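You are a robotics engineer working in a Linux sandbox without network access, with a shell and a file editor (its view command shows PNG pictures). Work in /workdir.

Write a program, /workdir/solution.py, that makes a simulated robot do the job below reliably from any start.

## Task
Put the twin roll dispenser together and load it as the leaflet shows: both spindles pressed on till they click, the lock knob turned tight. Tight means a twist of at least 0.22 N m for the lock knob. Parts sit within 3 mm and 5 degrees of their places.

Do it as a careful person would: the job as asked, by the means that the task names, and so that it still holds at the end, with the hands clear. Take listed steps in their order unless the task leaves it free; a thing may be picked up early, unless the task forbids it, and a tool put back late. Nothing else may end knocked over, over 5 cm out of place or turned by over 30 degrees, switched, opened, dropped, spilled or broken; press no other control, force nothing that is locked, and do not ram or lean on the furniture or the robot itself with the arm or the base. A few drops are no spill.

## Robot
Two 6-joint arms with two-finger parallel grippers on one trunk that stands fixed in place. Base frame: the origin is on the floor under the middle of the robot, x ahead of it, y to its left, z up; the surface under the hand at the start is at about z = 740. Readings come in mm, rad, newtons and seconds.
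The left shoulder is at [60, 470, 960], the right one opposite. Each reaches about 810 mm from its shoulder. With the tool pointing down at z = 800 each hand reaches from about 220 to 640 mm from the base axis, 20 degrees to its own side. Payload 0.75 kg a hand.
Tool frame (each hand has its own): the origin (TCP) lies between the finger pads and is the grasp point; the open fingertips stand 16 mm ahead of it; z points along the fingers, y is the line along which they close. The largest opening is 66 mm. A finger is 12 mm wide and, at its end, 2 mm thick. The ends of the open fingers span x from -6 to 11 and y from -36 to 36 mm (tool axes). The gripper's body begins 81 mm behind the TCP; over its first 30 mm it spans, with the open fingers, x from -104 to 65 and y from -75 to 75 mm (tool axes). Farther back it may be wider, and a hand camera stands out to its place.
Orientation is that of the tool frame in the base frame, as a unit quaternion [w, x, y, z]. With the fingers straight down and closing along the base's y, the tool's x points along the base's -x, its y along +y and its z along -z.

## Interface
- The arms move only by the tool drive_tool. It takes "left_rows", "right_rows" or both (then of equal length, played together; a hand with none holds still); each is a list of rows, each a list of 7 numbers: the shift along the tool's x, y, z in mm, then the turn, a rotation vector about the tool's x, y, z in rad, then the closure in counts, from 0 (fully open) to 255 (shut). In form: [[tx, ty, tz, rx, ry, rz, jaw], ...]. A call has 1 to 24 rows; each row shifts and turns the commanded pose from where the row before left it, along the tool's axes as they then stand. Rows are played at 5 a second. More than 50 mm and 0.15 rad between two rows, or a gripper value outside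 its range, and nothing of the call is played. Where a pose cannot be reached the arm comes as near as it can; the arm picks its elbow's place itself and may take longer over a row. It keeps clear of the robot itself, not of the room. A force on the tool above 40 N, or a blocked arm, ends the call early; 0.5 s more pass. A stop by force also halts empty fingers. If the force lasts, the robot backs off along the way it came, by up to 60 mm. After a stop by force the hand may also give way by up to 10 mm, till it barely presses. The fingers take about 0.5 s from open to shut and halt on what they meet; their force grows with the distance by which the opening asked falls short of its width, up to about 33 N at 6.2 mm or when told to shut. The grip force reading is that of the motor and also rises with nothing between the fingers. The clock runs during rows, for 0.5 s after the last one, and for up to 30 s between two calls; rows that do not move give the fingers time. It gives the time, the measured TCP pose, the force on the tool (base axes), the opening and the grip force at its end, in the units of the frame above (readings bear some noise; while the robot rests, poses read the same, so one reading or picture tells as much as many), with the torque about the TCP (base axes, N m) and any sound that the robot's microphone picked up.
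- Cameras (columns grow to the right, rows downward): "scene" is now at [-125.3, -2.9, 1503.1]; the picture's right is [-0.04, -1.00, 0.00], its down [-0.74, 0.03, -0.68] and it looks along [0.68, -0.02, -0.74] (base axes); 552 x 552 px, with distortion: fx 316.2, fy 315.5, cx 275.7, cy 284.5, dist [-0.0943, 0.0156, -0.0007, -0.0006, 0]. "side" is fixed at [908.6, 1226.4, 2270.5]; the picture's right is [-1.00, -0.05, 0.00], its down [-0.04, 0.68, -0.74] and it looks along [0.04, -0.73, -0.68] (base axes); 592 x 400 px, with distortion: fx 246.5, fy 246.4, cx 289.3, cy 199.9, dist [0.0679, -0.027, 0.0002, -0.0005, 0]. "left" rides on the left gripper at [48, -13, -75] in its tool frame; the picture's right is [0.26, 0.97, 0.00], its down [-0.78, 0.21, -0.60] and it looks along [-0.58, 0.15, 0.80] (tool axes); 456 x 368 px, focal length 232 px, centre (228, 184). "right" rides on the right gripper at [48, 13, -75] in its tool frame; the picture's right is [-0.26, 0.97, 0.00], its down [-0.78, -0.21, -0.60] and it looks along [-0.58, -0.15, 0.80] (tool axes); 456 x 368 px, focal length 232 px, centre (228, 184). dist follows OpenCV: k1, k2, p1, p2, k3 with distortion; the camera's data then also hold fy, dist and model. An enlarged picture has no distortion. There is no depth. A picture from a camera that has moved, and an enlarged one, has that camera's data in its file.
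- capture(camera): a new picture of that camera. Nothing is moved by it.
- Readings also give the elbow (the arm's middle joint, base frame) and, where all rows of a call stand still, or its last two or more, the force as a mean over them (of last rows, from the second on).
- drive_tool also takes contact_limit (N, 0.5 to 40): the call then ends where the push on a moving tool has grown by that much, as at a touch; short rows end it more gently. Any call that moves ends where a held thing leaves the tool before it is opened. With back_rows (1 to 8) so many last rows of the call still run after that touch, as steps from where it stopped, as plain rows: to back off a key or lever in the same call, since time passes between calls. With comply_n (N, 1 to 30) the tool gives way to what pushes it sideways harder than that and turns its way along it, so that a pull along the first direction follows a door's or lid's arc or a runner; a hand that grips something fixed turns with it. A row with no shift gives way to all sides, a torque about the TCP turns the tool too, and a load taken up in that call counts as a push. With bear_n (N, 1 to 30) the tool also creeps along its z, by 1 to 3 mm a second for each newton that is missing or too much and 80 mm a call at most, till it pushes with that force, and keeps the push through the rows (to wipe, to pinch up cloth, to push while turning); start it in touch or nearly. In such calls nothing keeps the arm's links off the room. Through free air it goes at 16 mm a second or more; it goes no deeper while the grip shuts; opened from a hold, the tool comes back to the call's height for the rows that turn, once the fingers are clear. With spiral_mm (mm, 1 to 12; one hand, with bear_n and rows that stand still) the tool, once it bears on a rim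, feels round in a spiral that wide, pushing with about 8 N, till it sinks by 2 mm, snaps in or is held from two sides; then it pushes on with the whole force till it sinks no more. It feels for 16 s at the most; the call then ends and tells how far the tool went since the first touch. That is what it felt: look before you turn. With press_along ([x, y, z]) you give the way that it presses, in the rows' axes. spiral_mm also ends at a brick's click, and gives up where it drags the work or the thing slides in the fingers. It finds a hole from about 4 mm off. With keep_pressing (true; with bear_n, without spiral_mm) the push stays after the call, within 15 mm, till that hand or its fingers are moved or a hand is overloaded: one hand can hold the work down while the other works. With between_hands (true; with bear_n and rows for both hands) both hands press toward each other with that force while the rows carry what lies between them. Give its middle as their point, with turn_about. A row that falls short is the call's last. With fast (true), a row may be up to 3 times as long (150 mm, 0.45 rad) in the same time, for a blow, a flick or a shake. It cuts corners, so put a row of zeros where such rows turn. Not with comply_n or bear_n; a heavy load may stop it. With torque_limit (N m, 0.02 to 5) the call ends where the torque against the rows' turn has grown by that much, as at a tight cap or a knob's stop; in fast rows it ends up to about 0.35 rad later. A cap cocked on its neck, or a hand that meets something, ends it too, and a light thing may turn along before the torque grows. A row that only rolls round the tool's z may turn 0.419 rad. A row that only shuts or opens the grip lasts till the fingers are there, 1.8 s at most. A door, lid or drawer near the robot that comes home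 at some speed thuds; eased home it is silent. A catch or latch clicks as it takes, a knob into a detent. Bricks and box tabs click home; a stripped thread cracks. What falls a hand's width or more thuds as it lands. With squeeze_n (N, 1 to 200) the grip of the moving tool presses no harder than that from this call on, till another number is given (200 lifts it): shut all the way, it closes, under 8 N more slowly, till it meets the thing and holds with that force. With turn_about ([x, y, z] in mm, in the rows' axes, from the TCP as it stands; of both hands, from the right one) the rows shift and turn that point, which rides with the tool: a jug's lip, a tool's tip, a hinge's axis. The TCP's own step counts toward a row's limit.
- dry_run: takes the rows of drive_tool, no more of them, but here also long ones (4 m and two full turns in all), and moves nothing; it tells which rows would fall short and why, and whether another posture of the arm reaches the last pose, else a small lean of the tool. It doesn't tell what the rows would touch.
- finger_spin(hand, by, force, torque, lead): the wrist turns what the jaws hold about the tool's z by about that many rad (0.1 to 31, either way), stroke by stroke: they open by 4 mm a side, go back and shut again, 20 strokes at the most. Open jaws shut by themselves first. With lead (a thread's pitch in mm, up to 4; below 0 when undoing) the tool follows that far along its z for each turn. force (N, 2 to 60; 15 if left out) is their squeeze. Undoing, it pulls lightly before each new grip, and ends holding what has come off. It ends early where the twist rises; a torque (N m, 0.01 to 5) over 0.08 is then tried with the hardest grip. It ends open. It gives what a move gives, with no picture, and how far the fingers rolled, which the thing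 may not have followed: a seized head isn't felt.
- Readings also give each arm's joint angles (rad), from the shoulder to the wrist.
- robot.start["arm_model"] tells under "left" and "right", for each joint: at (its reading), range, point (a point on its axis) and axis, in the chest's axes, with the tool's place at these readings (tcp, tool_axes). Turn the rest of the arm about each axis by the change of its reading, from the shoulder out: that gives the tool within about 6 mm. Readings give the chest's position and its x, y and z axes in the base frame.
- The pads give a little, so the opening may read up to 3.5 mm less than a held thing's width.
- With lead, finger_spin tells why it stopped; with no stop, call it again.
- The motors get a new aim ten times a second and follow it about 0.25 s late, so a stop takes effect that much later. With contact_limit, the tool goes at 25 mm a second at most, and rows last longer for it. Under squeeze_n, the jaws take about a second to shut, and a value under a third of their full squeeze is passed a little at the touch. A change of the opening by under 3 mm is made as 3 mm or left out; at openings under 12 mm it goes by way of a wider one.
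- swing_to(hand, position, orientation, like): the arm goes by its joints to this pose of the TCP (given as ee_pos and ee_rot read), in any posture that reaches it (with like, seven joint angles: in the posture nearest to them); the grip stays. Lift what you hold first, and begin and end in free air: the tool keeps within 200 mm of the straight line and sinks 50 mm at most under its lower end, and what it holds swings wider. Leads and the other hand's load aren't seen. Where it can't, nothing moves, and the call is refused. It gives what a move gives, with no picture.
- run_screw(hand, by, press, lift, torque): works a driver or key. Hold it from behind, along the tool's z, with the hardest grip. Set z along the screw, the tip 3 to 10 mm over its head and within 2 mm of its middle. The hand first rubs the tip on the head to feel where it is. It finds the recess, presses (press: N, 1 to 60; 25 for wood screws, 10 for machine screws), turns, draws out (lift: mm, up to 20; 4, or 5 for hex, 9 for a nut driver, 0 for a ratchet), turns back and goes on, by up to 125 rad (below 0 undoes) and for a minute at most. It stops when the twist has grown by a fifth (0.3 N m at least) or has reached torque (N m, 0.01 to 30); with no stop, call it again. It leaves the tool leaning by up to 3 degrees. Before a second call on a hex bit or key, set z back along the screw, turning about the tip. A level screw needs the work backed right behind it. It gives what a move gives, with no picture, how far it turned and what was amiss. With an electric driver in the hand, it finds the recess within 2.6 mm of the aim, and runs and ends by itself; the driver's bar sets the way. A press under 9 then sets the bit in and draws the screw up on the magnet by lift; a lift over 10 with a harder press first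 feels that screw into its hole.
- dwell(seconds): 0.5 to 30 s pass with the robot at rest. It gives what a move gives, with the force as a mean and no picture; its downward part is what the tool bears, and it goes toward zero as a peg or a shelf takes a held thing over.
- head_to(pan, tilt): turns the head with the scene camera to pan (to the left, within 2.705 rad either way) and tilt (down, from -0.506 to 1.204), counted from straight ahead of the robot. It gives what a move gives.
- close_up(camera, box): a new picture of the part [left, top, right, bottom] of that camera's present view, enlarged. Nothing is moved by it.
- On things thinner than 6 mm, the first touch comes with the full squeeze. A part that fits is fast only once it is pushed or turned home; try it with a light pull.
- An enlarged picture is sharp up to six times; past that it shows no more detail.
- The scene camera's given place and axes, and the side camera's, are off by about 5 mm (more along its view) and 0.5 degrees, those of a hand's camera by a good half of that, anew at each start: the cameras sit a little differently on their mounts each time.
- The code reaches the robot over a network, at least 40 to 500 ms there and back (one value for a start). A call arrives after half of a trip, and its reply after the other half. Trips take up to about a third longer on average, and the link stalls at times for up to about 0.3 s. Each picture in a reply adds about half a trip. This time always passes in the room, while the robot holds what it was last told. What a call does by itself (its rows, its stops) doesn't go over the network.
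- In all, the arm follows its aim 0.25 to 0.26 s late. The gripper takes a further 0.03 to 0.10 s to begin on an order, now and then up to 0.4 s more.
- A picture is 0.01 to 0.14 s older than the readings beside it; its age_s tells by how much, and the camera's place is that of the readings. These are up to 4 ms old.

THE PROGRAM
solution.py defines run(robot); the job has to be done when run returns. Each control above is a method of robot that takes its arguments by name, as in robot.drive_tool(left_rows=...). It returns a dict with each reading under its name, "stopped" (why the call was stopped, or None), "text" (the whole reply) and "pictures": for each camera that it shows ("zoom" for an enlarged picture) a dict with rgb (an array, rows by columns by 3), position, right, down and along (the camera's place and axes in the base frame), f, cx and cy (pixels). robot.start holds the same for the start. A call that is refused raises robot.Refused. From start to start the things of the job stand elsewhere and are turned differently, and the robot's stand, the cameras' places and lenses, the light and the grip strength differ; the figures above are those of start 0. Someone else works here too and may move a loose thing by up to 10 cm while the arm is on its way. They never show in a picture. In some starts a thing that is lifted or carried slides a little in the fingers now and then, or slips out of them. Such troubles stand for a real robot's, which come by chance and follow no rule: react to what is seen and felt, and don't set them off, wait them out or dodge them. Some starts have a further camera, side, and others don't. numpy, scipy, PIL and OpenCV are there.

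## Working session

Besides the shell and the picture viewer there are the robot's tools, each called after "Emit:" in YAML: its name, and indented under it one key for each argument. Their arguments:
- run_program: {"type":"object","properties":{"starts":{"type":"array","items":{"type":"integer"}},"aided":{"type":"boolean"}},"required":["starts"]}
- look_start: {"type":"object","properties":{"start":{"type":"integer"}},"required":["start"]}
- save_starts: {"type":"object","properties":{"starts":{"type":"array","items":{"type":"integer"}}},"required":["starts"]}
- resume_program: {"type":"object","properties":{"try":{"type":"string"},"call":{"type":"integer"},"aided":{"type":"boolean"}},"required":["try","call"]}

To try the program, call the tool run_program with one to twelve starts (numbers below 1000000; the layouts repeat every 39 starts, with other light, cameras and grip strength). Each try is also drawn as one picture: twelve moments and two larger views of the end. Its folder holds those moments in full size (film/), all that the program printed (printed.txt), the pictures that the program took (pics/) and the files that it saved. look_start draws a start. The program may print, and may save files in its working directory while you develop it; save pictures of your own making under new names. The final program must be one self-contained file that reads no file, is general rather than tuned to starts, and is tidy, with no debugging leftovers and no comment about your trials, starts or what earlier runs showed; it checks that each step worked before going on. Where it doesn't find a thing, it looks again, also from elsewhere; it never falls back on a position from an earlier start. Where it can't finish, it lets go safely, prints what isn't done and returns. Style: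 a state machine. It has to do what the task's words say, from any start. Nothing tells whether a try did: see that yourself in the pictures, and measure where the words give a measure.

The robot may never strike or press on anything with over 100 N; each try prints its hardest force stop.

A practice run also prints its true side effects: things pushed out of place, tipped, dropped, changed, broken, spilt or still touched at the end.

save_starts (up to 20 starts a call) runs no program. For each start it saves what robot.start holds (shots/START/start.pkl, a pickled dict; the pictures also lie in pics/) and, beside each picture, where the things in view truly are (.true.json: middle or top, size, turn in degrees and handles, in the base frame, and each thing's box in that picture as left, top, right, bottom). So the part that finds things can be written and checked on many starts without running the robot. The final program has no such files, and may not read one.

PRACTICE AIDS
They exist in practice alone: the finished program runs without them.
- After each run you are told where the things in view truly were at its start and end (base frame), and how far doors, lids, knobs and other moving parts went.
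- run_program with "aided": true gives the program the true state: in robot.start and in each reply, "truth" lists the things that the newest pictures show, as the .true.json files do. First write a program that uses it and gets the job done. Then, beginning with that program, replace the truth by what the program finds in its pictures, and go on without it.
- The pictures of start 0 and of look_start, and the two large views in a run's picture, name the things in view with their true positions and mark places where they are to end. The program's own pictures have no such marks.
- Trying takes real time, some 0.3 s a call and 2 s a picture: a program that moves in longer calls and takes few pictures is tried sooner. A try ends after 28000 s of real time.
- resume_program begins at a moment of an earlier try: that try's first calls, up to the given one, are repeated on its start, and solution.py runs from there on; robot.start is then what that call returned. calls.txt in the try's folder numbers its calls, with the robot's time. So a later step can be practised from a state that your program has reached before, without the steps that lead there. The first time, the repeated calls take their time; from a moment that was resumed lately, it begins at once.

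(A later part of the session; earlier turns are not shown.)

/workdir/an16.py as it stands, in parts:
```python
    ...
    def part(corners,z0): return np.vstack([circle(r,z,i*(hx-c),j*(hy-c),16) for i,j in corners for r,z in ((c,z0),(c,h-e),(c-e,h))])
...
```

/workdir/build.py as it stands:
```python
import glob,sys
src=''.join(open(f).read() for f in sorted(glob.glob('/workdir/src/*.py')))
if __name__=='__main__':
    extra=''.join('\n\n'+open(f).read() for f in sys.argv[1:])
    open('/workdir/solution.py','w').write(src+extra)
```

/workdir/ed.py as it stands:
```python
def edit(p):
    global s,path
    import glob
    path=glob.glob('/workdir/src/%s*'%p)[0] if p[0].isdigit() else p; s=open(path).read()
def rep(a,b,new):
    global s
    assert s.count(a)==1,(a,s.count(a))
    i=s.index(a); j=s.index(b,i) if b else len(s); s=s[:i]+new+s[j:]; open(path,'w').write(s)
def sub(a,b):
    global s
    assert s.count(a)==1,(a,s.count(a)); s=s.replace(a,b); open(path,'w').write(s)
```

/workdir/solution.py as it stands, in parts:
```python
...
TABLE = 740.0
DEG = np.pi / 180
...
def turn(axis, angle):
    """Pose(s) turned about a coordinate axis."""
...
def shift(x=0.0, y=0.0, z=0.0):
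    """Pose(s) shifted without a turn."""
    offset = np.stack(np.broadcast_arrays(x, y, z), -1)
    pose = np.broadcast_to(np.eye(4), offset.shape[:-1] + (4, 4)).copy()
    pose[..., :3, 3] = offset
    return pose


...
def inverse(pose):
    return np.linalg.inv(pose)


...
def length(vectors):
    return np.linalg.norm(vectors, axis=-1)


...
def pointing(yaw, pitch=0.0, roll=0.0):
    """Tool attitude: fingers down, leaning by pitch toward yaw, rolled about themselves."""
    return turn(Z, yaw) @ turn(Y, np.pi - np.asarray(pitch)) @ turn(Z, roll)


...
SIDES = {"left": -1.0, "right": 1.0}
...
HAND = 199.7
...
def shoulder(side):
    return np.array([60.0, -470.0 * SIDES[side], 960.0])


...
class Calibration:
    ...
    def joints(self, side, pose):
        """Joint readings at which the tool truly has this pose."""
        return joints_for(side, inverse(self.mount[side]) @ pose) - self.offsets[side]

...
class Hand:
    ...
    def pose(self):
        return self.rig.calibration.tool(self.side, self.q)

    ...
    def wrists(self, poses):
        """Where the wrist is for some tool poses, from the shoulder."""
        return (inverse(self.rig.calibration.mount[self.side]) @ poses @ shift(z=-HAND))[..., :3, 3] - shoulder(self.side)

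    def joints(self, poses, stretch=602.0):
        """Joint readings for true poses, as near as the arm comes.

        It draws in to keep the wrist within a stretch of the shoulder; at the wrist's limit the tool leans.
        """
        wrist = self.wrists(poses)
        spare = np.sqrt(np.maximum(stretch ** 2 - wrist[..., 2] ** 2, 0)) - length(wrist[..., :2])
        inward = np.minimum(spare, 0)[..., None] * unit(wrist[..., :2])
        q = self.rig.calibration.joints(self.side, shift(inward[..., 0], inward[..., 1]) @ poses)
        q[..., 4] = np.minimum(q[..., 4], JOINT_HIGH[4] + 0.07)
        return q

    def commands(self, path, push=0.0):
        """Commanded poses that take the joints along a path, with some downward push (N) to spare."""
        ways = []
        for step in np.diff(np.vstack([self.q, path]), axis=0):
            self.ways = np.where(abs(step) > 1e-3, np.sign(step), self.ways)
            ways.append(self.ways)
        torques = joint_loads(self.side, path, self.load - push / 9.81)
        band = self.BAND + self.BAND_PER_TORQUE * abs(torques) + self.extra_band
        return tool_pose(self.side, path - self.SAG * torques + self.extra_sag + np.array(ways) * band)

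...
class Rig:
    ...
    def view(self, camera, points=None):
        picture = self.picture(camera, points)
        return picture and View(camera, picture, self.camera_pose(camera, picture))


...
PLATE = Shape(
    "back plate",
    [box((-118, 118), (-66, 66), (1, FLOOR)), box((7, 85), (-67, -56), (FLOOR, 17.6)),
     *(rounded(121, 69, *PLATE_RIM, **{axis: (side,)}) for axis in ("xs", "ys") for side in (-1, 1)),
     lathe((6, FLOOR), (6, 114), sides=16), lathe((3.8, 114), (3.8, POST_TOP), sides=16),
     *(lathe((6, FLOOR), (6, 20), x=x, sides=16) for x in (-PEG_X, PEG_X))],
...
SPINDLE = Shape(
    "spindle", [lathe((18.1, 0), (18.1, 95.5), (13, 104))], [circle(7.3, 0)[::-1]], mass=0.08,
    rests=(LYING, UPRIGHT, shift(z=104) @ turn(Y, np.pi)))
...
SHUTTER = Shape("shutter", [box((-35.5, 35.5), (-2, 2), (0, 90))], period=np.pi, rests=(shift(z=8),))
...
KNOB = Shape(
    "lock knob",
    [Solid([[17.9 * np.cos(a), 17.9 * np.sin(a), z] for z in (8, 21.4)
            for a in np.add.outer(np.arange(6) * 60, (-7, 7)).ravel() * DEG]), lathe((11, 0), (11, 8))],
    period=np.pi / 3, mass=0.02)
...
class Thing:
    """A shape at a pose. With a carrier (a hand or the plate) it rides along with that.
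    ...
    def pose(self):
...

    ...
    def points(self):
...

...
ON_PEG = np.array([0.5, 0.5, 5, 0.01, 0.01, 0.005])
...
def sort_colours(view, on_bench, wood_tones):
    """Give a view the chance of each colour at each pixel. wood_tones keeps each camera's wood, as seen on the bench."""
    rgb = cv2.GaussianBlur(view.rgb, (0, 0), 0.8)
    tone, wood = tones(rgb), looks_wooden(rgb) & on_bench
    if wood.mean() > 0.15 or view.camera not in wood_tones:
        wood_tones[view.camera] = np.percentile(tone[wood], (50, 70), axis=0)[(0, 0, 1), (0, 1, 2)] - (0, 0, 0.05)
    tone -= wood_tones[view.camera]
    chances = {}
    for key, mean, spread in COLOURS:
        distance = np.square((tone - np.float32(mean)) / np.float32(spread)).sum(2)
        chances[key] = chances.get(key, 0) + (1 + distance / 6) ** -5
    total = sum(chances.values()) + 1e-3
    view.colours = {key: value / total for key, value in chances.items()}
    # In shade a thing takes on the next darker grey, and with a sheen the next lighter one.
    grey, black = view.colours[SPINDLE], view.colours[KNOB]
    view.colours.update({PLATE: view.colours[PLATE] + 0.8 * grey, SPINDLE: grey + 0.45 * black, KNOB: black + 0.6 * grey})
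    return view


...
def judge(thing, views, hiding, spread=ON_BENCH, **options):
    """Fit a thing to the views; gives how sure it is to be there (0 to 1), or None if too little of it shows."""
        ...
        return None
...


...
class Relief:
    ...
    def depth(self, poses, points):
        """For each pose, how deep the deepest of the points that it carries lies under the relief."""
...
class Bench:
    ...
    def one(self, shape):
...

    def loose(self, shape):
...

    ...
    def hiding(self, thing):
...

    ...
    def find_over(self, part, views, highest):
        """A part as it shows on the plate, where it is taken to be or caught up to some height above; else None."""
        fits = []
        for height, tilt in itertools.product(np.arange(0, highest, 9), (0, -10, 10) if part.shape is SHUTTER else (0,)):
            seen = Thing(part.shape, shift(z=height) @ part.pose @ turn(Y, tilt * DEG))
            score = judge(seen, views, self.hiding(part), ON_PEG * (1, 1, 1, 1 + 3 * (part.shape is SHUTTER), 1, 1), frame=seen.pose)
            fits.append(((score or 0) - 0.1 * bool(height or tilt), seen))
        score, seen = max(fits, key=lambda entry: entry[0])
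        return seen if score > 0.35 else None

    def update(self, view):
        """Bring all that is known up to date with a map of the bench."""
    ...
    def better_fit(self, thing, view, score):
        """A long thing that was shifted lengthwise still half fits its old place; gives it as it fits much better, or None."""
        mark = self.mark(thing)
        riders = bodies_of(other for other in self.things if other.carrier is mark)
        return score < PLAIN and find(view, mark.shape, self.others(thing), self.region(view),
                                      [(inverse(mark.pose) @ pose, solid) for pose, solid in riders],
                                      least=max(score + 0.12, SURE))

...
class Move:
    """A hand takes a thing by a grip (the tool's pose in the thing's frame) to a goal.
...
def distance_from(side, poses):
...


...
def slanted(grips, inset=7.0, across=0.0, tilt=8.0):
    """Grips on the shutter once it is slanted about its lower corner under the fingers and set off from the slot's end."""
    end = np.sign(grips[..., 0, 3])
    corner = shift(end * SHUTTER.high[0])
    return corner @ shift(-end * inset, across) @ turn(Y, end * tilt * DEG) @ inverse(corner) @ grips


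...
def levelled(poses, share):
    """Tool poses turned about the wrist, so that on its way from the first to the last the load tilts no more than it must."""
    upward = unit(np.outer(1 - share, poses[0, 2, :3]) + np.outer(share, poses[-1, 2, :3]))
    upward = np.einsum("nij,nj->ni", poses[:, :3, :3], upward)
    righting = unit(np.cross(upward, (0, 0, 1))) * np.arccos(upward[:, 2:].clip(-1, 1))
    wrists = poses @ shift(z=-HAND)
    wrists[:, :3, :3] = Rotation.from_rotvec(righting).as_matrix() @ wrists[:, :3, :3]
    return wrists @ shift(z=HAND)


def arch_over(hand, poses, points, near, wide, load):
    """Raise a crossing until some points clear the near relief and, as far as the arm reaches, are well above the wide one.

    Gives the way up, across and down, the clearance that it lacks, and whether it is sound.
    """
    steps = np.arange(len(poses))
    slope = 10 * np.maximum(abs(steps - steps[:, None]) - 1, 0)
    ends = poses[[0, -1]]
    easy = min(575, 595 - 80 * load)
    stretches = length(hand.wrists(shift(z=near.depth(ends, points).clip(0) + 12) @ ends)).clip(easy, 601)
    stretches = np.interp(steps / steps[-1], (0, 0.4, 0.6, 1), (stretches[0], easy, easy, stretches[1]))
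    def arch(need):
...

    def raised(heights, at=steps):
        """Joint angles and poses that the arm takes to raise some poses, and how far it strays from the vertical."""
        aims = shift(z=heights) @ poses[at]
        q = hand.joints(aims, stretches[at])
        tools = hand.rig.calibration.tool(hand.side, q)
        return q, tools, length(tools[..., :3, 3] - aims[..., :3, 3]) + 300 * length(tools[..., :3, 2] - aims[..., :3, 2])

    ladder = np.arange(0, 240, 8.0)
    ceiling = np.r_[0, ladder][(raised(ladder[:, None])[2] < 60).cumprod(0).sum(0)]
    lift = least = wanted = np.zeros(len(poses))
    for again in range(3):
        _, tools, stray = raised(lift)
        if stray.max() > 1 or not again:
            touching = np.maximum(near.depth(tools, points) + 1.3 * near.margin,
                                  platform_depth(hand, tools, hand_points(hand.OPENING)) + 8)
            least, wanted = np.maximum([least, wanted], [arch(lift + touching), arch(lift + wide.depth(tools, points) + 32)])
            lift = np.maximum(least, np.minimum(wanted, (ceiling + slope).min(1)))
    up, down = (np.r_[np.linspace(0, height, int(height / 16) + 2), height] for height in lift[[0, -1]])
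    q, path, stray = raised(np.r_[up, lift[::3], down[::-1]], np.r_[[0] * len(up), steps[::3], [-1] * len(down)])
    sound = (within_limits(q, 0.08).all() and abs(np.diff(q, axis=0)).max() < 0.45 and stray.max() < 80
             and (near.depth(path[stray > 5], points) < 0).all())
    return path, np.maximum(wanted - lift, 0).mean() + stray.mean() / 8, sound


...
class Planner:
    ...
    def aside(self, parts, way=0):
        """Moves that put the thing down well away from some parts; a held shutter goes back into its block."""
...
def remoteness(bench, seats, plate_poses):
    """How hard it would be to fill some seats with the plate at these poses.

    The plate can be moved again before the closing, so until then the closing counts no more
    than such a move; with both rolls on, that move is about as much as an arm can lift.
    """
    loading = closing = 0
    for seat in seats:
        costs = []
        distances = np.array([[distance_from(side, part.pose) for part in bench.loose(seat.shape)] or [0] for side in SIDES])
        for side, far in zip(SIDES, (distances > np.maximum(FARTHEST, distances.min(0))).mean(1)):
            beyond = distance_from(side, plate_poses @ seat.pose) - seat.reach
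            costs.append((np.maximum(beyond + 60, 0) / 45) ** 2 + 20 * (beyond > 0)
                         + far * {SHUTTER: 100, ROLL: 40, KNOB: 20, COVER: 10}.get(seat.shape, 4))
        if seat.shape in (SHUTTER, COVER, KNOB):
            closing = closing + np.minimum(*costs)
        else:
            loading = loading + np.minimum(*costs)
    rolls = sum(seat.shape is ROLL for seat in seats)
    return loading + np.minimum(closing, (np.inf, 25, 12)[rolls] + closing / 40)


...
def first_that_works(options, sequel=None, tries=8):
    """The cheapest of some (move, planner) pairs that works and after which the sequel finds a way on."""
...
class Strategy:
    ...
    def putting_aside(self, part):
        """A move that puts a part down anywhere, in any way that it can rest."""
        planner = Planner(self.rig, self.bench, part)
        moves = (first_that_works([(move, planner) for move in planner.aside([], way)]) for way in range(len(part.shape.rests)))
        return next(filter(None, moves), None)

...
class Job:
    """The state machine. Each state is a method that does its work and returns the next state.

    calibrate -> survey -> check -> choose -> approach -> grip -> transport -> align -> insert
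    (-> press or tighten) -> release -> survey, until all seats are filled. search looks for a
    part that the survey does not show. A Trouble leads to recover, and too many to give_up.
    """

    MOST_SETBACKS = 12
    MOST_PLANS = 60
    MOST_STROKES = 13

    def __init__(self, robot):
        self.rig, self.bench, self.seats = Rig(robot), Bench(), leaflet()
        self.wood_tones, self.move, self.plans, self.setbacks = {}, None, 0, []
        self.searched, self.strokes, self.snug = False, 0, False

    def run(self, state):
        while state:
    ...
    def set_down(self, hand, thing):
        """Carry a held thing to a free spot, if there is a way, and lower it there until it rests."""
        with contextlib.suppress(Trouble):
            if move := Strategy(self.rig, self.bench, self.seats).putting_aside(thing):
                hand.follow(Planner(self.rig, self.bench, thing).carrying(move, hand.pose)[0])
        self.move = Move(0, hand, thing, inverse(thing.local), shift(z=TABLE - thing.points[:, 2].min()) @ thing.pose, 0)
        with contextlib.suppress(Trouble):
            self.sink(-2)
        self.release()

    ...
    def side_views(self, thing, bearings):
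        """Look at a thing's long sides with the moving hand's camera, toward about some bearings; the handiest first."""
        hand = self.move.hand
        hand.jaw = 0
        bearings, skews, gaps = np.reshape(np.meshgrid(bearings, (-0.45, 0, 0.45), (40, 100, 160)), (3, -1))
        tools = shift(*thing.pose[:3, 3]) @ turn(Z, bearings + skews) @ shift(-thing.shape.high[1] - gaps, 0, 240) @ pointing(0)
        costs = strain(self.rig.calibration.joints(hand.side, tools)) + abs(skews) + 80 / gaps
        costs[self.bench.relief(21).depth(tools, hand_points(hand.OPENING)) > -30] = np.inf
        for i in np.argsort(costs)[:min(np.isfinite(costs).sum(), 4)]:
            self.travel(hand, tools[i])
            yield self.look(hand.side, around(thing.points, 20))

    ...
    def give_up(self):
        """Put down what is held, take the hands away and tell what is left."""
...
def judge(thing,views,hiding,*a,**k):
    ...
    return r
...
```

```bash
cd /workdir && cat ed.py && cat > e.py <<'EOF'
from ed import *
edit('30')
sub('''        """Commanded poses that take the joints along a path''','''        """Commanded poses that take the joints along a path''')
sub('''        q = self.rig.calibration.joints(self.side, shift(inward[..., 0], inward[..., 1]) @ poses)''','''        q = self.rig.calibration.joints(self.side, shift(inward[..., 0], inward[..., 1]) @ poses)''')
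sub('''        return (inverse(self.rig.calibration.mount[self.side]) @ poses @ shift(z=-HAND))[..., :3, 3] - shoulder(self.side)
''','''        wrists = inverse(self.rig.calibration.mount[self.side]) @ poses @ shift(z=-HAND)
        return wrists[..., :3, 3] - shoulder(self.side)
''')
edit('45')
sub('''    """Give a view the chance of each colour at each pixel. wood_tones keeps each camera's wood, as seen on the bench."""''',
'''    """Give a view the chance of each colour at each pixel. wood_tones keeps the bench's tone for each camera."""''')
sub('''    view.colours.update({PLATE: view.colours[PLATE] + 0.8 * grey, SPINDLE: grey + 0.45 * black, KNOB: black + 0.6 * grey})
''','''    view.colours[PLATE] += 0.8 * grey
    view.colours.update({SPINDLE: grey + 0.45 * black, KNOB: black + 0.6 * grey})
''')
edit('50')
sub('''        fits = []
        for height, tilt in itertools.product(np.arange(0, highest, 9), (0, -10, 10) if part.shape is SHUTTER else (0,)):
            seen = Thing(part.shape, shift(z=height) @ part.pose @ turn(Y, tilt * DEG))
            score = judge(seen, views, self.hiding(part), ON_PEG * (1, 1, 1, 1 + 3 * (part.shape is SHUTTER), 1, 1), frame=seen.pose)
''','''        fits, flat = [], part.shape is SHUTTER
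        for height, tilt in itertools.product(np.arange(0, highest, 9), (0, -10, 10) if flat else (0,)):
            seen = Thing(part.shape, shift(z=height) @ part.pose @ turn(Y, tilt * DEG))
            score = judge(seen, views, self.hiding(part), ON_PEG * (1, 1, 1, 1 + 3 * flat, 1, 1), frame=seen.pose)
''')
sub('''        """A long thing that was shifted lengthwise still half fits its old place; gives it as it fits much better, or None."""''',
'''        """A long thing that was shifted lengthwise still half fits its old place; gives a much better fit, or None."""''')
edit('60')
sub('''    """Grips on the shutter once it is slanted about its lower corner under the fingers and set off from the slot's end."""''',
'''    """Grips on the shutter once it is slanted about its corner under the fingers and set off from the slot's end."""''')
sub('''    """Tool poses turned about the wrist, so that on its way from the first to the last the load tilts no more than it must."""''',
'''    """Tool poses turned about the wrist, so that from the first to the last the load tilts no more than it must."""''')
sub('''    """Raise a crossing until some points clear the near relief and, as far as the arm reaches, are well above the wide one.
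''','''    """Raise a crossing until some points clear the near relief and, if the arm reaches, are well above the wide one.
''')
sub('''        return q, tools, length(tools[..., :3, 3] - aims[..., :3, 3]) + 300 * length(tools[..., :3, 2] - aims[..., :3, 2])
''','''        miss = (tools - aims)[..., :3, :]
        return q, tools, length(miss[..., 3]) + 300 * length(miss[..., 2])
''')
sub('''            least, wanted = np.maximum([least, wanted], [arch(lift + touching), arch(lift + wide.depth(tools, points) + 32)])
''','''            least = np.maximum(least, arch(lift + touching))
            wanted = np.maximum(wanted, arch(lift + wide.depth(tools, points) + 32))
''')
sub('''        distances = np.array([[distance_from(side, part.pose) for part in bench.loose(seat.shape)] or [0] for side in SIDES])
''','''        parts = bench.loose(seat.shape)
        distances = np.array([[distance_from(side, part.pose) for part in parts] or [0] for side in SIDES])
''')
sub('''        moves = (first_that_works([(move, planner) for move in planner.aside([], way)]) for way in range(len(part.shape.rests)))
''','''        ways = range(len(part.shape.rests))
        moves = (first_that_works([(move, planner) for move in planner.aside([], way)]) for way in ways)
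''')
edit('70')
sub('''        self.move = Move(0, hand, thing, inverse(thing.local), shift(z=TABLE - thing.points[:, 2].min()) @ thing.pose, 0)
''','''        below = shift(z=TABLE - thing.points[:, 2].min()) @ thing.pose
        self.move = Move(0, hand, thing, inverse(thing.local), below, 0)
''')
sub('''        """Look at a thing's long sides with the moving hand's camera, toward about some bearings; the handiest first."""''',
'''        """Look at a thing's long sides with the moving hand's camera, toward some bearings; the handiest first."""''')
sub('''        tools = shift(*thing.pose[:3, 3]) @ turn(Z, bearings + skews) @ shift(-thing.shape.high[1] - gaps, 0, 240) @ pointing(0)
''','''        facings = shift(*thing.pose[:3, 3]) @ turn(Z, bearings + skews)
        tools = facings @ shift(-thing.shape.high[1] - gaps, 0, 240) @ pointing(0)
''')
rep('''    calibrate -> survey -> check -> choose''','''    """

    MOST_SETBACKS''','''    After calibrate, each move of a part runs through

        survey -> check -> choose -> approach -> grip -> transport -> ... -> release -> survey

    with these states in the middle, until all seats are filled:

        to a spot on the bench   lower
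        spindle                  align -> enter -> press
        brake ring, roll         align -> enter -> lower
        shutter                  align -> slot_in -> confirm_slot
        cover                    align -> close -> drop_in
        lock knob                align -> thread -> regrip <-> screw, then regrip <-> tighten

    search looks for a part that the survey does not show, orient finds out which way round a part
    stands, and revisit takes up the screwing again. A Trouble leads to recover, too many to give_up.
''')
EOF
python3 e.py && awk 'length>120 {print FILENAME": "FNR": "length}' src/*; python3 build.py && python3 -c "import solution" && sed -n '/^class Job/,/MOST_PLANS/p' solution.py; cat an52.py | head -30; python3 an52.py 2>&1 | tail -40
```

```text
def edit(p):
    global s,path
    import glob
    path=glob.glob('/workdir/src/%s*'%p)[0] if p[0].isdigit() else p; s=open(path).read()
def rep(a,b,new):
    global s
    assert s.count(a)==1,(a,s.count(a))
    i=s.index(a); j=s.index(b,i) if b else len(s); s=s[:i]+new+s[j:]; open(path,'w').write(s)
def sub(a,b):
    global s
    assert s.count(a)==1,(a,s.count(a)); s=s.replace(a,b); open(path,'w').write(s)
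class Job:
    """The state machine. Each state is a method that does its work and returns the next state.

    After calibrate, each move of a part runs through

        survey -> check -> choose -> approach -> grip -> transport -> ... -> release -> survey

    with these states in the middle, until all seats are filled:

        to a spot on the bench   lower
        spindle                  align -> enter -> press
        brake ring, roll         align -> enter -> lower
        shutter                  align -> slot_in -> confirm_slot
        cover                    align -> close -> drop_in
        lock knob                align -> thread -> regrip <-> screw, then regrip <-> tighten

    search looks for a part that the survey does not show, orient finds out which way round a part
    stands, and revisit takes up the screwing again. A Trouble leads to recover, too many to give_up.
    """

    MOST_SETBACKS = 12
    MOST_PLANS = 60
import glob,re
seen=set(); tot=set()
for d in sorted(glob.glob('runs/0[4-6]*_start*')):
    try: L=open(d+'/trace.txt').read().split('\n')
    except: continue
    if not L[0].startswith('0 0s'): continue
    st=d.split('start')[1]; cur='';n=0
    if 'seated 9' in L[-2] or True: tot.add(st)
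    for i,l in enumerate(L):
        if re.match(r'\d+ \d+s approach',l): cur=l
        if re.match(r'\d+ \d+s transport',l): n+=1
        if re.match(r'\d+ \d+s \w+',l): state=l
        if l.startswith('   !') and 'left the tool' in l:
            print(d[5:],'lift',n,cur.split('approach ')[-1].split(' cost')[0],'|',' '.join(state.split()[:3]),'|',L[-2].split('real')[-1])
print(len(tot))
054_start0 lift 6 spindle left spot [344.97 611.  ] | 186 324s transport |  seated 9
054_start0 lift 11 roll left seat | 373 661s survey |  seated 9
054_start2 lift 12 cover right seat | 461 829s transport |  seated 9
054_start2 lift 13 cover right seat | 479 867s transport |  seated 9
054_start6 lift 9 roll left seat | 337 590s transport |  seated 9
054_start7 lift 10 roll left seat | 359 705s survey |  seated 9
055_start14 lift 3 back plate right spot [390. 150.] | 115 214s transport |  seated 9
057_start41 lift 3 back plate right spot [405. 120.] | 119 203s transport |  seated 9
057_start54 lift 5 spindle left seat | 188 357s transport |  seated 0
058_start48 lift 6 shutter right seat | 282 528s transport |  seated 0
059_start134 lift 5 spindle left spot [359.97 289.  ] | 185 367s transport |  seated 6
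059_start137 lift 5 spindle left seat | 188 374s transport |  seated 6
060_start145 lift 4 spindle left seat | 165 417s align |  seated 0
064_start195 lift 5 spindle left spot [269.97 611.  ] | 188 400s transport |  seated 9
064_start202 lift 10 back plate left spot [345. -30.] | 373 696s transport |  seated 9
064_start205 lift 11 back plate left spot [390. -45.] | 354 677s transport |  seated 9
064_start231 lift 6 spindle left spot [596.   450.03] | 207 407s transport |  seated 9
065_start206 lift 3 back plate right spot [390.  60.] | 118 233s transport |  seated 9
065_start206 lift 7 spindle left seat | 223 453s transport |  seated 9
065_start206 lift 16 cover right seat | 561 1159s transport |  seated 9
065_start207 lift 3 back plate right spot [390.  60.] | 117 233s transport |  seated 8
065_start207 lift 10 back plate left spot [345. -45.] | 368 760s transport |  seated 8
065_start207 lift 11 back plate left spot [345. -45.] | 387 803s transport |  seated 8
065_start207 lift 17 lock knob right seat | 614 1289s survey |  seated 8
065_start229 lift 3 spindle left seat | 119 232s transport |  seated 9
065_start230 lift 10 roll left spot [435. 420.] | 375 744s transport |  seated 9
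066_start215 lift 4 spindle left spot [480. 442.] | 152 290s transport |  seated 9
066_start222 lift 2 back plate left spot [450. 150.] | 95 182s transport |  seated 9
067_start234 lift 2 lock knob left spot [495. 645.] | 94 204s transport |  seated 9
067_start234 lift 5 spindle left spot [293. 615.] | 182 406s transport |  seated 9
067_start234 lift 12 cover right seat | 472 1011s transport |  seated 9
109
```

Emit:
run_program:
  starts: [241,242,243,244,245,246,247,248,249,250,251,252]
  aided: false

```text
start 241: the program ran to its end; ended at 1498 s after 781 calls; force stops 0; side effects: none; picture: runs/069_start241/film.png
truly, at the start (base frame, mm): back plate middle [467.0, -77.0, 811.0], turned -83.0 degrees; dispenser cover middle [564.0, -379.0, 805.0], turned -13.0 degrees; shutter middle [299.0, -291.0, 793.0], turned -127.0 degrees; brake ring middle [302.0, 58.0, 745.0], turned -43.0 degrees; pink toilet roll middle [536.0, 151.0, 789.0], turned -17.0 degrees; brake ring middle [328.0, 311.0, 745.0], turned 60.0 degrees; pink toilet roll middle [739.0, 298.0, 789.0], turned -83.0 degrees; lock knob middle [387.0, -410.0, 751.0], turned 112.0 degrees; roll spindle middle [365.0, 176.0, 758.0], turned -28.0 degrees; roll spindle middle [495.0, 320.0, 758.0], turned -56.0 degrees; slotted block middle [299.0, -291.0, 754.0], turned -127.0 degrees
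truly, at the end (base frame, mm): back plate middle [347.0, -34.0, 811.0], turned -85.0 degrees; dispenser cover middle [348.0, -34.0, 809.0], turned -85.0 degrees; shutter middle [290.0, -84.0, 789.0], turned -86.0 degrees; brake ring middle [342.0, 29.0, 749.0], turned 62.0 degrees; pink toilet roll middle [355.0, -96.0, 803.0], turned -14.0 degrees; brake ring middle [352.0, -97.0, 749.0], turned -40.0 degrees; pink toilet roll middle [345.0, 29.0, 803.0], turned -19.0 degrees; lock knob middle [347.0, -34.0, 886.0], turned -169.0 degrees; roll spindle middle [342.0, 29.0, 796.0], turned -6.0 degrees; roll spindle middle [353.0, -96.0, 796.0], turned -152.0 degrees
Setback: the back plate is no longer where it was.
Setback: the right hand was stopped: stopped in row 15 (right hand): the held thing left the tool; the commanded pose is now the measured one.
Setback: the right hand was stopped: stopped in row 14 (right hand): the held thing left the tool; the commanded pose is now the measured one.
The dispenser is put together and loaded.

start 242: the program ran to its end; ended at 1412 s after 714 calls; force stops 0; side effects: none; picture: runs/069_start242/film.png
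truly, at the start (base frame, mm): back plate middle [538.0, -211.0, 811.0], turned 81.0 degrees; dispenser cover middle [523.0, -522.0, 805.0], turned 97.0 degrees; shutter middle [355.0, -356.0, 793.0], turned -87.0 degrees; brake ring middle [368.0, 192.0, 745.0], turned -138.0 degrees; pink toilet roll middle [475.0, 47.0, 789.0], turned -161.0 degrees; brake ring middle [294.0, -8.0, 745.0], turned 168.0 degrees; pink toilet roll middle [489.0, 243.0, 789.0], turned 107.0 degrees; lock knob middle [285.0, -388.0, 751.0], turned -46.0 degrees; roll spindle middle [343.0, 319.0, 758.0], turned -118.0 degrees; roll spindle middle [360.0, -237.0, 758.0], turned 149.0 degrees; slotted block middle [355.0, -356.0, 754.0], turned -87.0 degrees; dispenser leaflet middle [782.0, -221.0, 873.0], turned -83.0 degrees
truly, at the end (base frame, mm): back plate middle [338.0, -13.0, 811.0], turned -88.0 degrees; dispenser cover middle [339.0, -13.0, 809.0], turned -88.0 degrees; shutter middle [281.0, -60.0, 789.0], turned 92.0 degrees; brake ring middle [336.0, 50.0, 749.0], turned -151.0 degrees; pink toilet roll middle [337.0, 51.0, 803.0], turned -83.0 degrees; brake ring middle [340.0, -76.0, 749.0], turned -145.0 degrees; pink toilet roll middle [341.0, -78.0, 803.0], turned 1.0 degrees; lock knob middle [338.0, -13.0, 886.0], turned -7.0 degrees; roll spindle middle [336.0, 50.0, 796.0], turned 76.0 degrees; roll spindle middle [340.0, -75.0, 796.0], turned -29.0 degrees; slotted block middle [355.0, -356.0, 754.0], turned -87.0 degrees
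Setback: the roll is no longer where it was.
The dispenser is put together and loaded.

start 243: the program ran to its end; ended at 1390 s after 736 calls; force stops 0; side effects: none; picture: runs/069_start243/film.png
truly, at the start (base frame, mm): back plate middle [583.0, -27.0, 811.0], turned 105.0 degrees; dispenser cover middle [556.0, -342.0, 805.0], turned -93.0 degrees; shutter middle [417.0, -237.0, 793.0], turned -99.0 degrees; brake ring middle [359.0, 72.0, 745.0], turned -32.0 degrees; pink toilet roll middle [494.0, 230.0, 789.0], turned 84.0 degrees; brake ring middle [575.0, 467.0, 745.0], turned 85.0 degrees; pink toilet roll middle [679.0, 294.0, 789.0], turned 160.0 degrees; lock knob middle [330.0, -229.0, 751.0], turned -162.0 degrees; roll spindle middle [414.0, -96.0, 758.0], turned -61.0 degrees; roll spindle middle [374.0, 319.0, 758.0], turned -71.0 degrees; slotted block middle [417.0, -237.0, 754.0], turned -99.0 degrees
truly, at the end (base frame, mm): back plate middle [443.0, -87.0, 811.0], turned -174.0 degrees; dispenser cover middle [443.0, -87.0, 809.0], turned -174.0 degrees; shutter middle [391.0, -28.0, 789.0], turned -174.0 degrees; brake ring middle [506.0, -81.0, 749.0], turned -72.0 degrees; pink toilet roll middle [504.0, -80.0, 803.0], turned 164.0 degrees; brake ring middle [380.0, -93.0, 749.0], turned -22.0 degrees; pink toilet roll middle [379.0, -95.0, 803.0], turned -5.0 degrees; lock knob middle [443.0, -87.0, 886.0], turned 176.0 degrees; roll spindle middle [380.0, -93.0, 796.0], turned 138.0 degrees; roll spindle middle [506.0, -81.0, 796.0], turned -9.0 degrees
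Setback: the left hand was stopped: stopped in row 18 (left hand): the held thing left the tool; the commanded pose is now the measured one.
The dispenser is put together and loaded.

start 244: the program ran to its end; ended at 1335 s after 701 calls; force stops 0; side effects: none; picture: runs/069_start244/film.png
truly, at the start (base frame, mm): back plate middle [503.0, 52.0, 811.0], turned -98.0 degrees; dispenser cover middle [574.0, -307.0, 805.0], turned -21.0 degrees; shutter middle [371.0, -195.0, 793.0], turned -105.0 degrees; brake ring middle [325.0, 133.0, 745.0], turned 69.0 degrees; pink toilet roll middle [560.0, 269.0, 789.0], turned 96.0 degrees; brake ring middle [413.0, 428.0, 745.0], turned -80.0 degrees; pink toilet roll middle [534.0, 471.0, 789.0], turned 98.0 degrees; lock knob middle [281.0, -198.0, 751.0], turned 142.0 degrees; roll spindle middle [333.0, -51.0, 758.0], turned 96.0 degrees; roll spindle middle [414.0, 314.0, 758.0], turned -48.0 degrees; slotted block middle [371.0, -195.0, 754.0], turned -105.0 degrees
truly, at the end (base frame, mm): back plate middle [389.0, -44.0, 811.0], turned -178.0 degrees; dispenser cover middle [389.0, -44.0, 809.0], turned -177.0 degrees; shutter middle [340.0, 15.0, 789.0], turned 2.0 degrees; brake ring middle [326.0, -46.0, 749.0], turned 115.0 degrees; pink toilet roll middle [326.0, -48.0, 803.0], turned 144.0 degrees; brake ring middle [451.0, -41.0, 749.0], turned -4.0 degrees; pink toilet roll middle [450.0, -40.0, 803.0], turned 27.0 degrees; lock knob middle [389.0, -44.0, 886.0], turned 60.0 degrees; roll spindle middle [326.0, -47.0, 796.0], turned 123.0 degrees; roll spindle middle [452.0, -41.0, 796.0], turned 53.0 degrees
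Setback: the shutter does not stand in its slot.
The dispenser is put together and loaded.

start 245: the program ran to its end; ended at 1270 s after 706 calls; force stops 0; side effects: none; picture: runs/069_start245/film.png
truly, at the start (base frame, mm): back plate middle [556.0, -72.0, 811.0], turned 175.0 degrees; dispenser cover middle [445.0, -435.0, 805.0], turned -86.0 degrees; shutter middle [429.0, -238.0, 793.0], turned -77.0 degrees; brake ring middle [348.0, 350.0, 745.0], turned -145.0 degrees; pink toilet roll middle [422.0, 184.0, 789.0], turned -169.0 degrees; brake ring middle [428.0, 490.0, 745.0], turned 75.0 degrees; pink toilet roll middle [569.0, 444.0, 789.0], turned -15.0 degrees; lock knob middle [329.0, -160.0, 751.0], turned -167.0 degrees; roll spindle middle [353.0, 44.0, 758.0], turned 111.0 degrees; roll spindle middle [551.0, 165.0, 758.0], turned 132.0 degrees; slotted block middle [429.0, -238.0, 754.0], turned -77.0 degrees
truly, at the end (base frame, mm): back plate middle [434.0, -41.0, 811.0], turned 177.0 degrees; dispenser cover middle [435.0, -42.0, 809.0], turned 177.0 degrees; shutter middle [392.0, 25.0, 789.0], turned -3.0 degrees; brake ring middle [371.0, -38.0, 749.0], turned 61.0 degrees; pink toilet roll middle [495.0, -46.0, 803.0], turned 90.0 degrees; brake ring middle [498.0, -45.0, 749.0], turned -4.0 degrees; pink toilet roll middle [371.0, -40.0, 803.0], turned 70.0 degrees; lock knob middle [434.0, -41.0, 886.0], turned -113.0 degrees; roll spindle middle [497.0, -45.0, 796.0], turned -57.0 degrees; roll spindle middle [371.0, -38.0, 796.0], turned 103.0 degrees
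Setback: the lock knob is no longer where it was.
The dispenser is put together and loaded.

start 246: the program ran to its end; ended at 1242 s after 695 calls; force stops 0; side effects: none; picture: runs/069_start246/film.png
truly, at the start (base frame, mm): back plate middle [494.0, -78.0, 811.0], turned -89.0 degrees; dispenser cover middle [511.0, -462.0, 805.0], turned -79.0 degrees; shutter middle [364.0, -320.0, 793.0], turned -88.0 degrees; brake ring middle [288.0, 151.0, 745.0], turned -76.0 degrees; pink toilet roll middle [447.0, 161.0, 789.0], turned 165.0 degrees; brake ring middle [338.0, -5.0, 745.0], turned 23.0 degrees; pink toilet roll middle [401.0, 340.0, 789.0], turned 94.0 degrees; lock knob middle [287.0, -318.0, 751.0], turned -95.0 degrees; roll spindle middle [332.0, -136.0, 758.0], turned 168.0 degrees; roll spindle middle [582.0, 329.0, 758.0], turned -162.0 degrees; slotted block middle [364.0, -320.0, 754.0], turned -88.0 degrees
truly, at the end (base frame, mm): back plate middle [338.0, -40.0, 811.0], turned -91.0 degrees; dispenser cover middle [337.0, -40.0, 809.0], turned -91.0 degrees; shutter middle [273.0, -85.0, 789.0], turned 89.0 degrees; brake ring middle [339.0, 23.0, 749.0], turned 150.0 degrees; pink toilet roll middle [339.0, -104.0, 803.0], turned 81.0 degrees; brake ring middle [337.0, -104.0, 749.0], turned 63.0 degrees; pink toilet roll middle [340.0, 24.0, 803.0], turned 18.0 degrees; lock knob middle [338.0, -40.0, 886.0], turned -54.0 degrees; roll spindle middle [337.0, -103.0, 796.0], turned -48.0 degrees; roll spindle middle [339.0, 23.0, 796.0], turned 91.0 degrees
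The dispenser is put together and loaded.

start 247: the program ran to its end; ended at 1167 s after 647 calls; force stops 0; side effects: none; picture: runs/069_start247/film.png
truly, at the start (base frame, mm): back plate middle [506.0, -105.0, 811.0], turned 3.0 degrees; dispenser cover middle [546.0, -376.0, 805.0], turned -108.0 degrees; shutter middle [302.0, -147.0, 793.0], turned -92.0 degrees; brake ring middle [299.0, 256.0, 745.0], turned 21.0 degrees; pink toilet roll middle [565.0, 99.0, 789.0], turned 88.0 degrees; brake ring middle [403.0, 142.0, 745.0], turned -128.0 degrees; pink toilet roll middle [664.0, 279.0, 789.0], turned -85.0 degrees; lock knob middle [297.0, -305.0, 751.0], turned -131.0 degrees; roll spindle middle [493.0, 358.0, 758.0], turned -93.0 degrees; roll spindle middle [298.0, 101.0, 758.0], turned 67.0 degrees; slotted block middle [302.0, -147.0, 754.0], turned -92.0 degrees
truly, at the end (base frame, mm): back plate middle [394.0, -29.0, 811.0], turned -56.0 degrees; dispenser cover middle [394.0, -29.0, 809.0], turned -56.0 degrees; shutter middle [370.0, -100.0, 789.0], turned 124.0 degrees; brake ring middle [359.0, 23.0, 749.0], turned 54.0 degrees; pink toilet roll middle [428.0, -81.0, 803.0], turned -103.0 degrees; brake ring middle [429.0, -82.0, 749.0], turned 69.0 degrees; pink toilet roll middle [360.0, 24.0, 803.0], turned -7.0 degrees; lock knob middle [394.0, -29.0, 886.0], turned -48.0 degrees; roll spindle middle [429.0, -82.0, 796.0], turned -117.0 degrees; roll spindle middle [359.0, 23.0, 796.0], turned 18.0 degrees
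The dispenser is put together and loaded.

start 248: the program ran to its end; ended at 1627 s after 708 calls; force stops 0; side effects: none; picture: runs/069_start248/film.png
truly, at the start (base frame, mm): back plate middle [562.0, -170.0, 811.0], turned -177.0 degrees; dispenser cover middle [590.0, -569.0, 805.0], turned -1.0 degrees; shutter middle [516.0, -425.0, 793.0], turned -112.0 degrees; brake ring middle [433.0, 72.0, 745.0], turned 154.0 degrees; pink toilet roll middle [565.0, 22.0, 789.0], turned 25.0 degrees; brake ring middle [654.0, 159.0, 745.0], turned 31.0 degrees; pink toilet roll middle [471.0, 225.0, 789.0], turned 24.0 degrees; lock knob middle [414.0, -326.0, 751.0], turned 52.0 degrees; roll spindle middle [398.0, -39.0, 758.0], turned -156.0 degrees; roll spindle middle [344.0, -132.0, 758.0], turned -70.0 degrees; slotted block middle [516.0, -425.0, 754.0], turned -112.0 degrees
truly, at the end (base frame, mm): back plate middle [391.0, -22.0, 811.0], turned -87.0 degrees; dispenser cover middle [391.0, -22.0, 809.0], turned -87.0 degrees; shutter middle [332.0, -71.0, 789.0], turned -87.0 degrees; brake ring middle [394.0, -84.0, 749.0], turned -70.0 degrees; pink toilet roll middle [393.0, -86.0, 803.0], turned -148.0 degrees; brake ring middle [388.0, 42.0, 749.0], turned -85.0 degrees; pink toilet roll middle [386.0, 40.0, 803.0], turned 29.0 degrees; lock knob middle [391.0, -22.0, 886.0], turned -58.0 degrees; roll spindle middle [388.0, 41.0, 796.0], turned 35.0 degrees; roll spindle middle [394.0, -85.0, 796.0], turned -87.0 degrees
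Setback: the brake ring is no longer where it was.
Setback: the roll does not show in the hand.
The dispenser is put together and loaded.

start 249: the program ran to its end; ended at 1294 s after 698 calls; force stops 0; side effects: none; picture: runs/069_start249/film.png
truly, at the start (base frame, mm): back plate middle [494.0, -212.0, 811.0], turned 8.0 degrees; dispenser cover middle [574.0, -526.0, 805.0], turned 143.0 degrees; shutter middle [331.0, -389.0, 793.0], turned -107.0 degrees; brake ring middle [348.0, 188.0, 745.0], turned 150.0 degrees; pink toilet roll middle [575.0, 18.0, 789.0], turned -161.0 degrees; brake ring middle [504.0, 272.0, 745.0], turned -139.0 degrees; pink toilet roll middle [692.0, 220.0, 789.0], turned -84.0 degrees; lock knob middle [292.0, -215.0, 751.0], turned 90.0 degrees; roll spindle middle [323.0, 67.0, 758.0], turned 95.0 degrees; roll spindle middle [451.0, 123.0, 758.0], turned 102.0 degrees; slotted block middle [331.0, -389.0, 754.0], turned -107.0 degrees
truly, at the end (base frame, mm): back plate middle [389.0, -44.0, 811.0], turned -62.0 degrees; dispenser cover middle [389.0, -43.0, 809.0], turned -62.0 degrees; shutter middle [356.0, -113.0, 789.0], turned -62.0 degrees; brake ring middle [359.0, 12.0, 749.0], turned -152.0 degrees; pink toilet roll middle [358.0, 11.0, 803.0], turned -55.0 degrees; brake ring middle [419.0, -100.0, 749.0], turned -97.0 degrees; pink toilet roll middle [418.0, -98.0, 803.0], turned 3.0 degrees; lock knob middle [389.0, -44.0, 886.0], turned 121.0 degrees; roll spindle middle [359.0, 12.0, 796.0], turned 110.0 degrees; roll spindle middle [418.0, -99.0, 796.0], turned -40.0 degrees; slotted block middle [331.0, -389.0, 754.0], turned -108.0 degrees
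The dispenser is put together and loaded.

start 250: the program ran to its end; ended at 1382 s after 707 calls; force stops 0; side effects: none; picture: runs/069_start250/film.png
truly, at the start (base frame, mm): back plate middle [573.0, -250.0, 811.0], turned 77.0 degrees; dispenser cover middle [522.0, -609.0, 805.0], turned 7.0 degrees; shutter middle [396.0, -404.0, 793.0], turned -79.0 degrees; brake ring middle [490.0, -62.0, 745.0], turned -87.0 degrees; pink toilet roll middle [461.0, 257.0, 789.0], turned -145.0 degrees; brake ring middle [363.0, 123.0, 745.0], turned 57.0 degrees; pink toilet roll middle [656.0, 274.0, 789.0], turned 12.0 degrees; lock knob middle [289.0, -591.0, 751.0], turned 150.0 degrees; roll spindle middle [473.0, 34.0, 758.0], turned -22.0 degrees; roll spindle middle [333.0, 237.0, 758.0], turned -112.0 degrees; slotted block middle [396.0, -404.0, 754.0], turned -79.0 degrees
truly, at the end (base frame, mm): back plate middle [446.0, -83.0, 811.0], turned -12.0 degrees; dispenser cover middle [446.0, -83.0, 809.0], turned -12.0 degrees; shutter middle [478.0, -152.0, 789.0], turned 168.0 degrees; brake ring middle [508.0, -96.0, 749.0], turned 175.0 degrees; pink toilet roll middle [386.0, -70.0, 803.0], turned 130.0 degrees; brake ring middle [384.0, -69.0, 749.0], turned -137.0 degrees; pink toilet roll middle [508.0, -96.0, 803.0], turned 60.0 degrees; lock knob middle [446.0, -83.0, 886.0], turned -123.0 degrees; roll spindle middle [508.0, -96.0, 796.0], turned 48.0 degrees; roll spindle middle [385.0, -69.0, 796.0], turned -176.0 degrees; slotted block middle [395.0, -405.0, 754.0], turned -79.0 degrees
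Setback: the brake ring is not in the hand.
The dispenser is put together and loaded.

start 251: the program ran to its end; ended at 1371 s after 722 calls; force stops 0; side effects: none; picture: runs/069_start251/film.png
truly, at the start (base frame, mm): back plate middle [443.0, -13.0, 811.0], turned 178.0 degrees; dispenser cover middle [518.0, -378.0, 805.0], turned -179.0 degrees; shutter middle [445.0, -214.0, 793.0], turned -66.0 degrees; brake ring middle [327.0, 139.0, 745.0], turned -63.0 degrees; pink toilet roll middle [562.0, 170.0, 789.0], turned -27.0 degrees; brake ring middle [433.0, 215.0, 745.0], turned -161.0 degrees; pink toilet roll middle [666.0, 418.0, 789.0], turned 162.0 degrees; lock knob middle [401.0, -127.0, 751.0], turned 180.0 degrees; roll spindle middle [526.0, 336.0, 758.0], turned -30.0 degrees; roll spindle middle [310.0, 343.0, 758.0], turned 148.0 degrees; slotted block middle [445.0, -214.0, 754.0], turned -66.0 degrees
truly, at the end (base frame, mm): back plate middle [354.0, 50.0, 811.0], turned -92.0 degrees; dispenser cover middle [355.0, 50.0, 809.0], turned -92.0 degrees; shutter middle [291.0, 7.0, 789.0], turned 87.0 degrees; brake ring middle [356.0, 113.0, 749.0], turned 56.0 degrees; pink toilet roll middle [353.0, -14.0, 803.0], turned 18.0 degrees; brake ring middle [351.0, -13.0, 749.0], turned -104.0 degrees; pink toilet roll middle [355.0, 114.0, 803.0], turned -60.0 degrees; lock knob middle [354.0, 50.0, 886.0], turned -104.0 degrees; roll spindle middle [357.0, 113.0, 796.0], turned 77.0 degrees; roll spindle middle [351.0, -13.0, 796.0], turned 168.0 degrees
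The dispenser is put together and loaded.

start 252: the program ran to its end; ended at 1125 s after 617 calls; force stops 0; side effects: none; picture: runs/069_start252/film.png
truly, at the start (base frame, mm): back plate middle [511.0, 0.0, 811.0], turned 13.0 degrees; dispenser cover middle [555.0, -291.0, 805.0], turned -169.0 degrees; shutter middle [330.0, -211.0, 793.0], turned -73.0 degrees; brake ring middle [353.0, 443.0, 745.0], turned 90.0 degrees; pink toilet roll middle [537.0, 223.0, 789.0], turned -89.0 degrees; brake ring middle [393.0, 233.0, 745.0], turned 142.0 degrees; pink toilet roll middle [515.0, 434.0, 789.0], turned 78.0 degrees; lock knob middle [367.0, 146.0, 751.0], turned -107.0 degrees; roll spindle middle [360.0, 318.0, 758.0], turned -11.0 degrees; roll spindle middle [327.0, -12.0, 758.0], turned 84.0 degrees; slotted block middle [330.0, -211.0, 754.0], turned -73.0 degrees
truly, at the end (base frame, mm): back plate middle [340.0, 51.0, 811.0], turned -88.0 degrees; dispenser cover middle [340.0, 51.0, 809.0], turned -88.0 degrees; shutter middle [279.0, 3.0, 789.0], turned 92.0 degrees; brake ring middle [342.0, -12.0, 749.0], turned 152.0 degrees; pink toilet roll middle [336.0, 114.0, 803.0], turned -176.0 degrees; brake ring middle [338.0, 114.0, 749.0], turned 98.0 degrees; pink toilet roll middle [344.0, -12.0, 803.0], turned 171.0 degrees; lock knob middle [340.0, 51.0, 886.0], turned -170.0 degrees; roll spindle middle [342.0, -12.0, 796.0], turned -170.0 degrees; roll spindle middle [338.0, 114.0, 796.0], turned 8.0 degrees
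The dispenser is put together and loaded.
```

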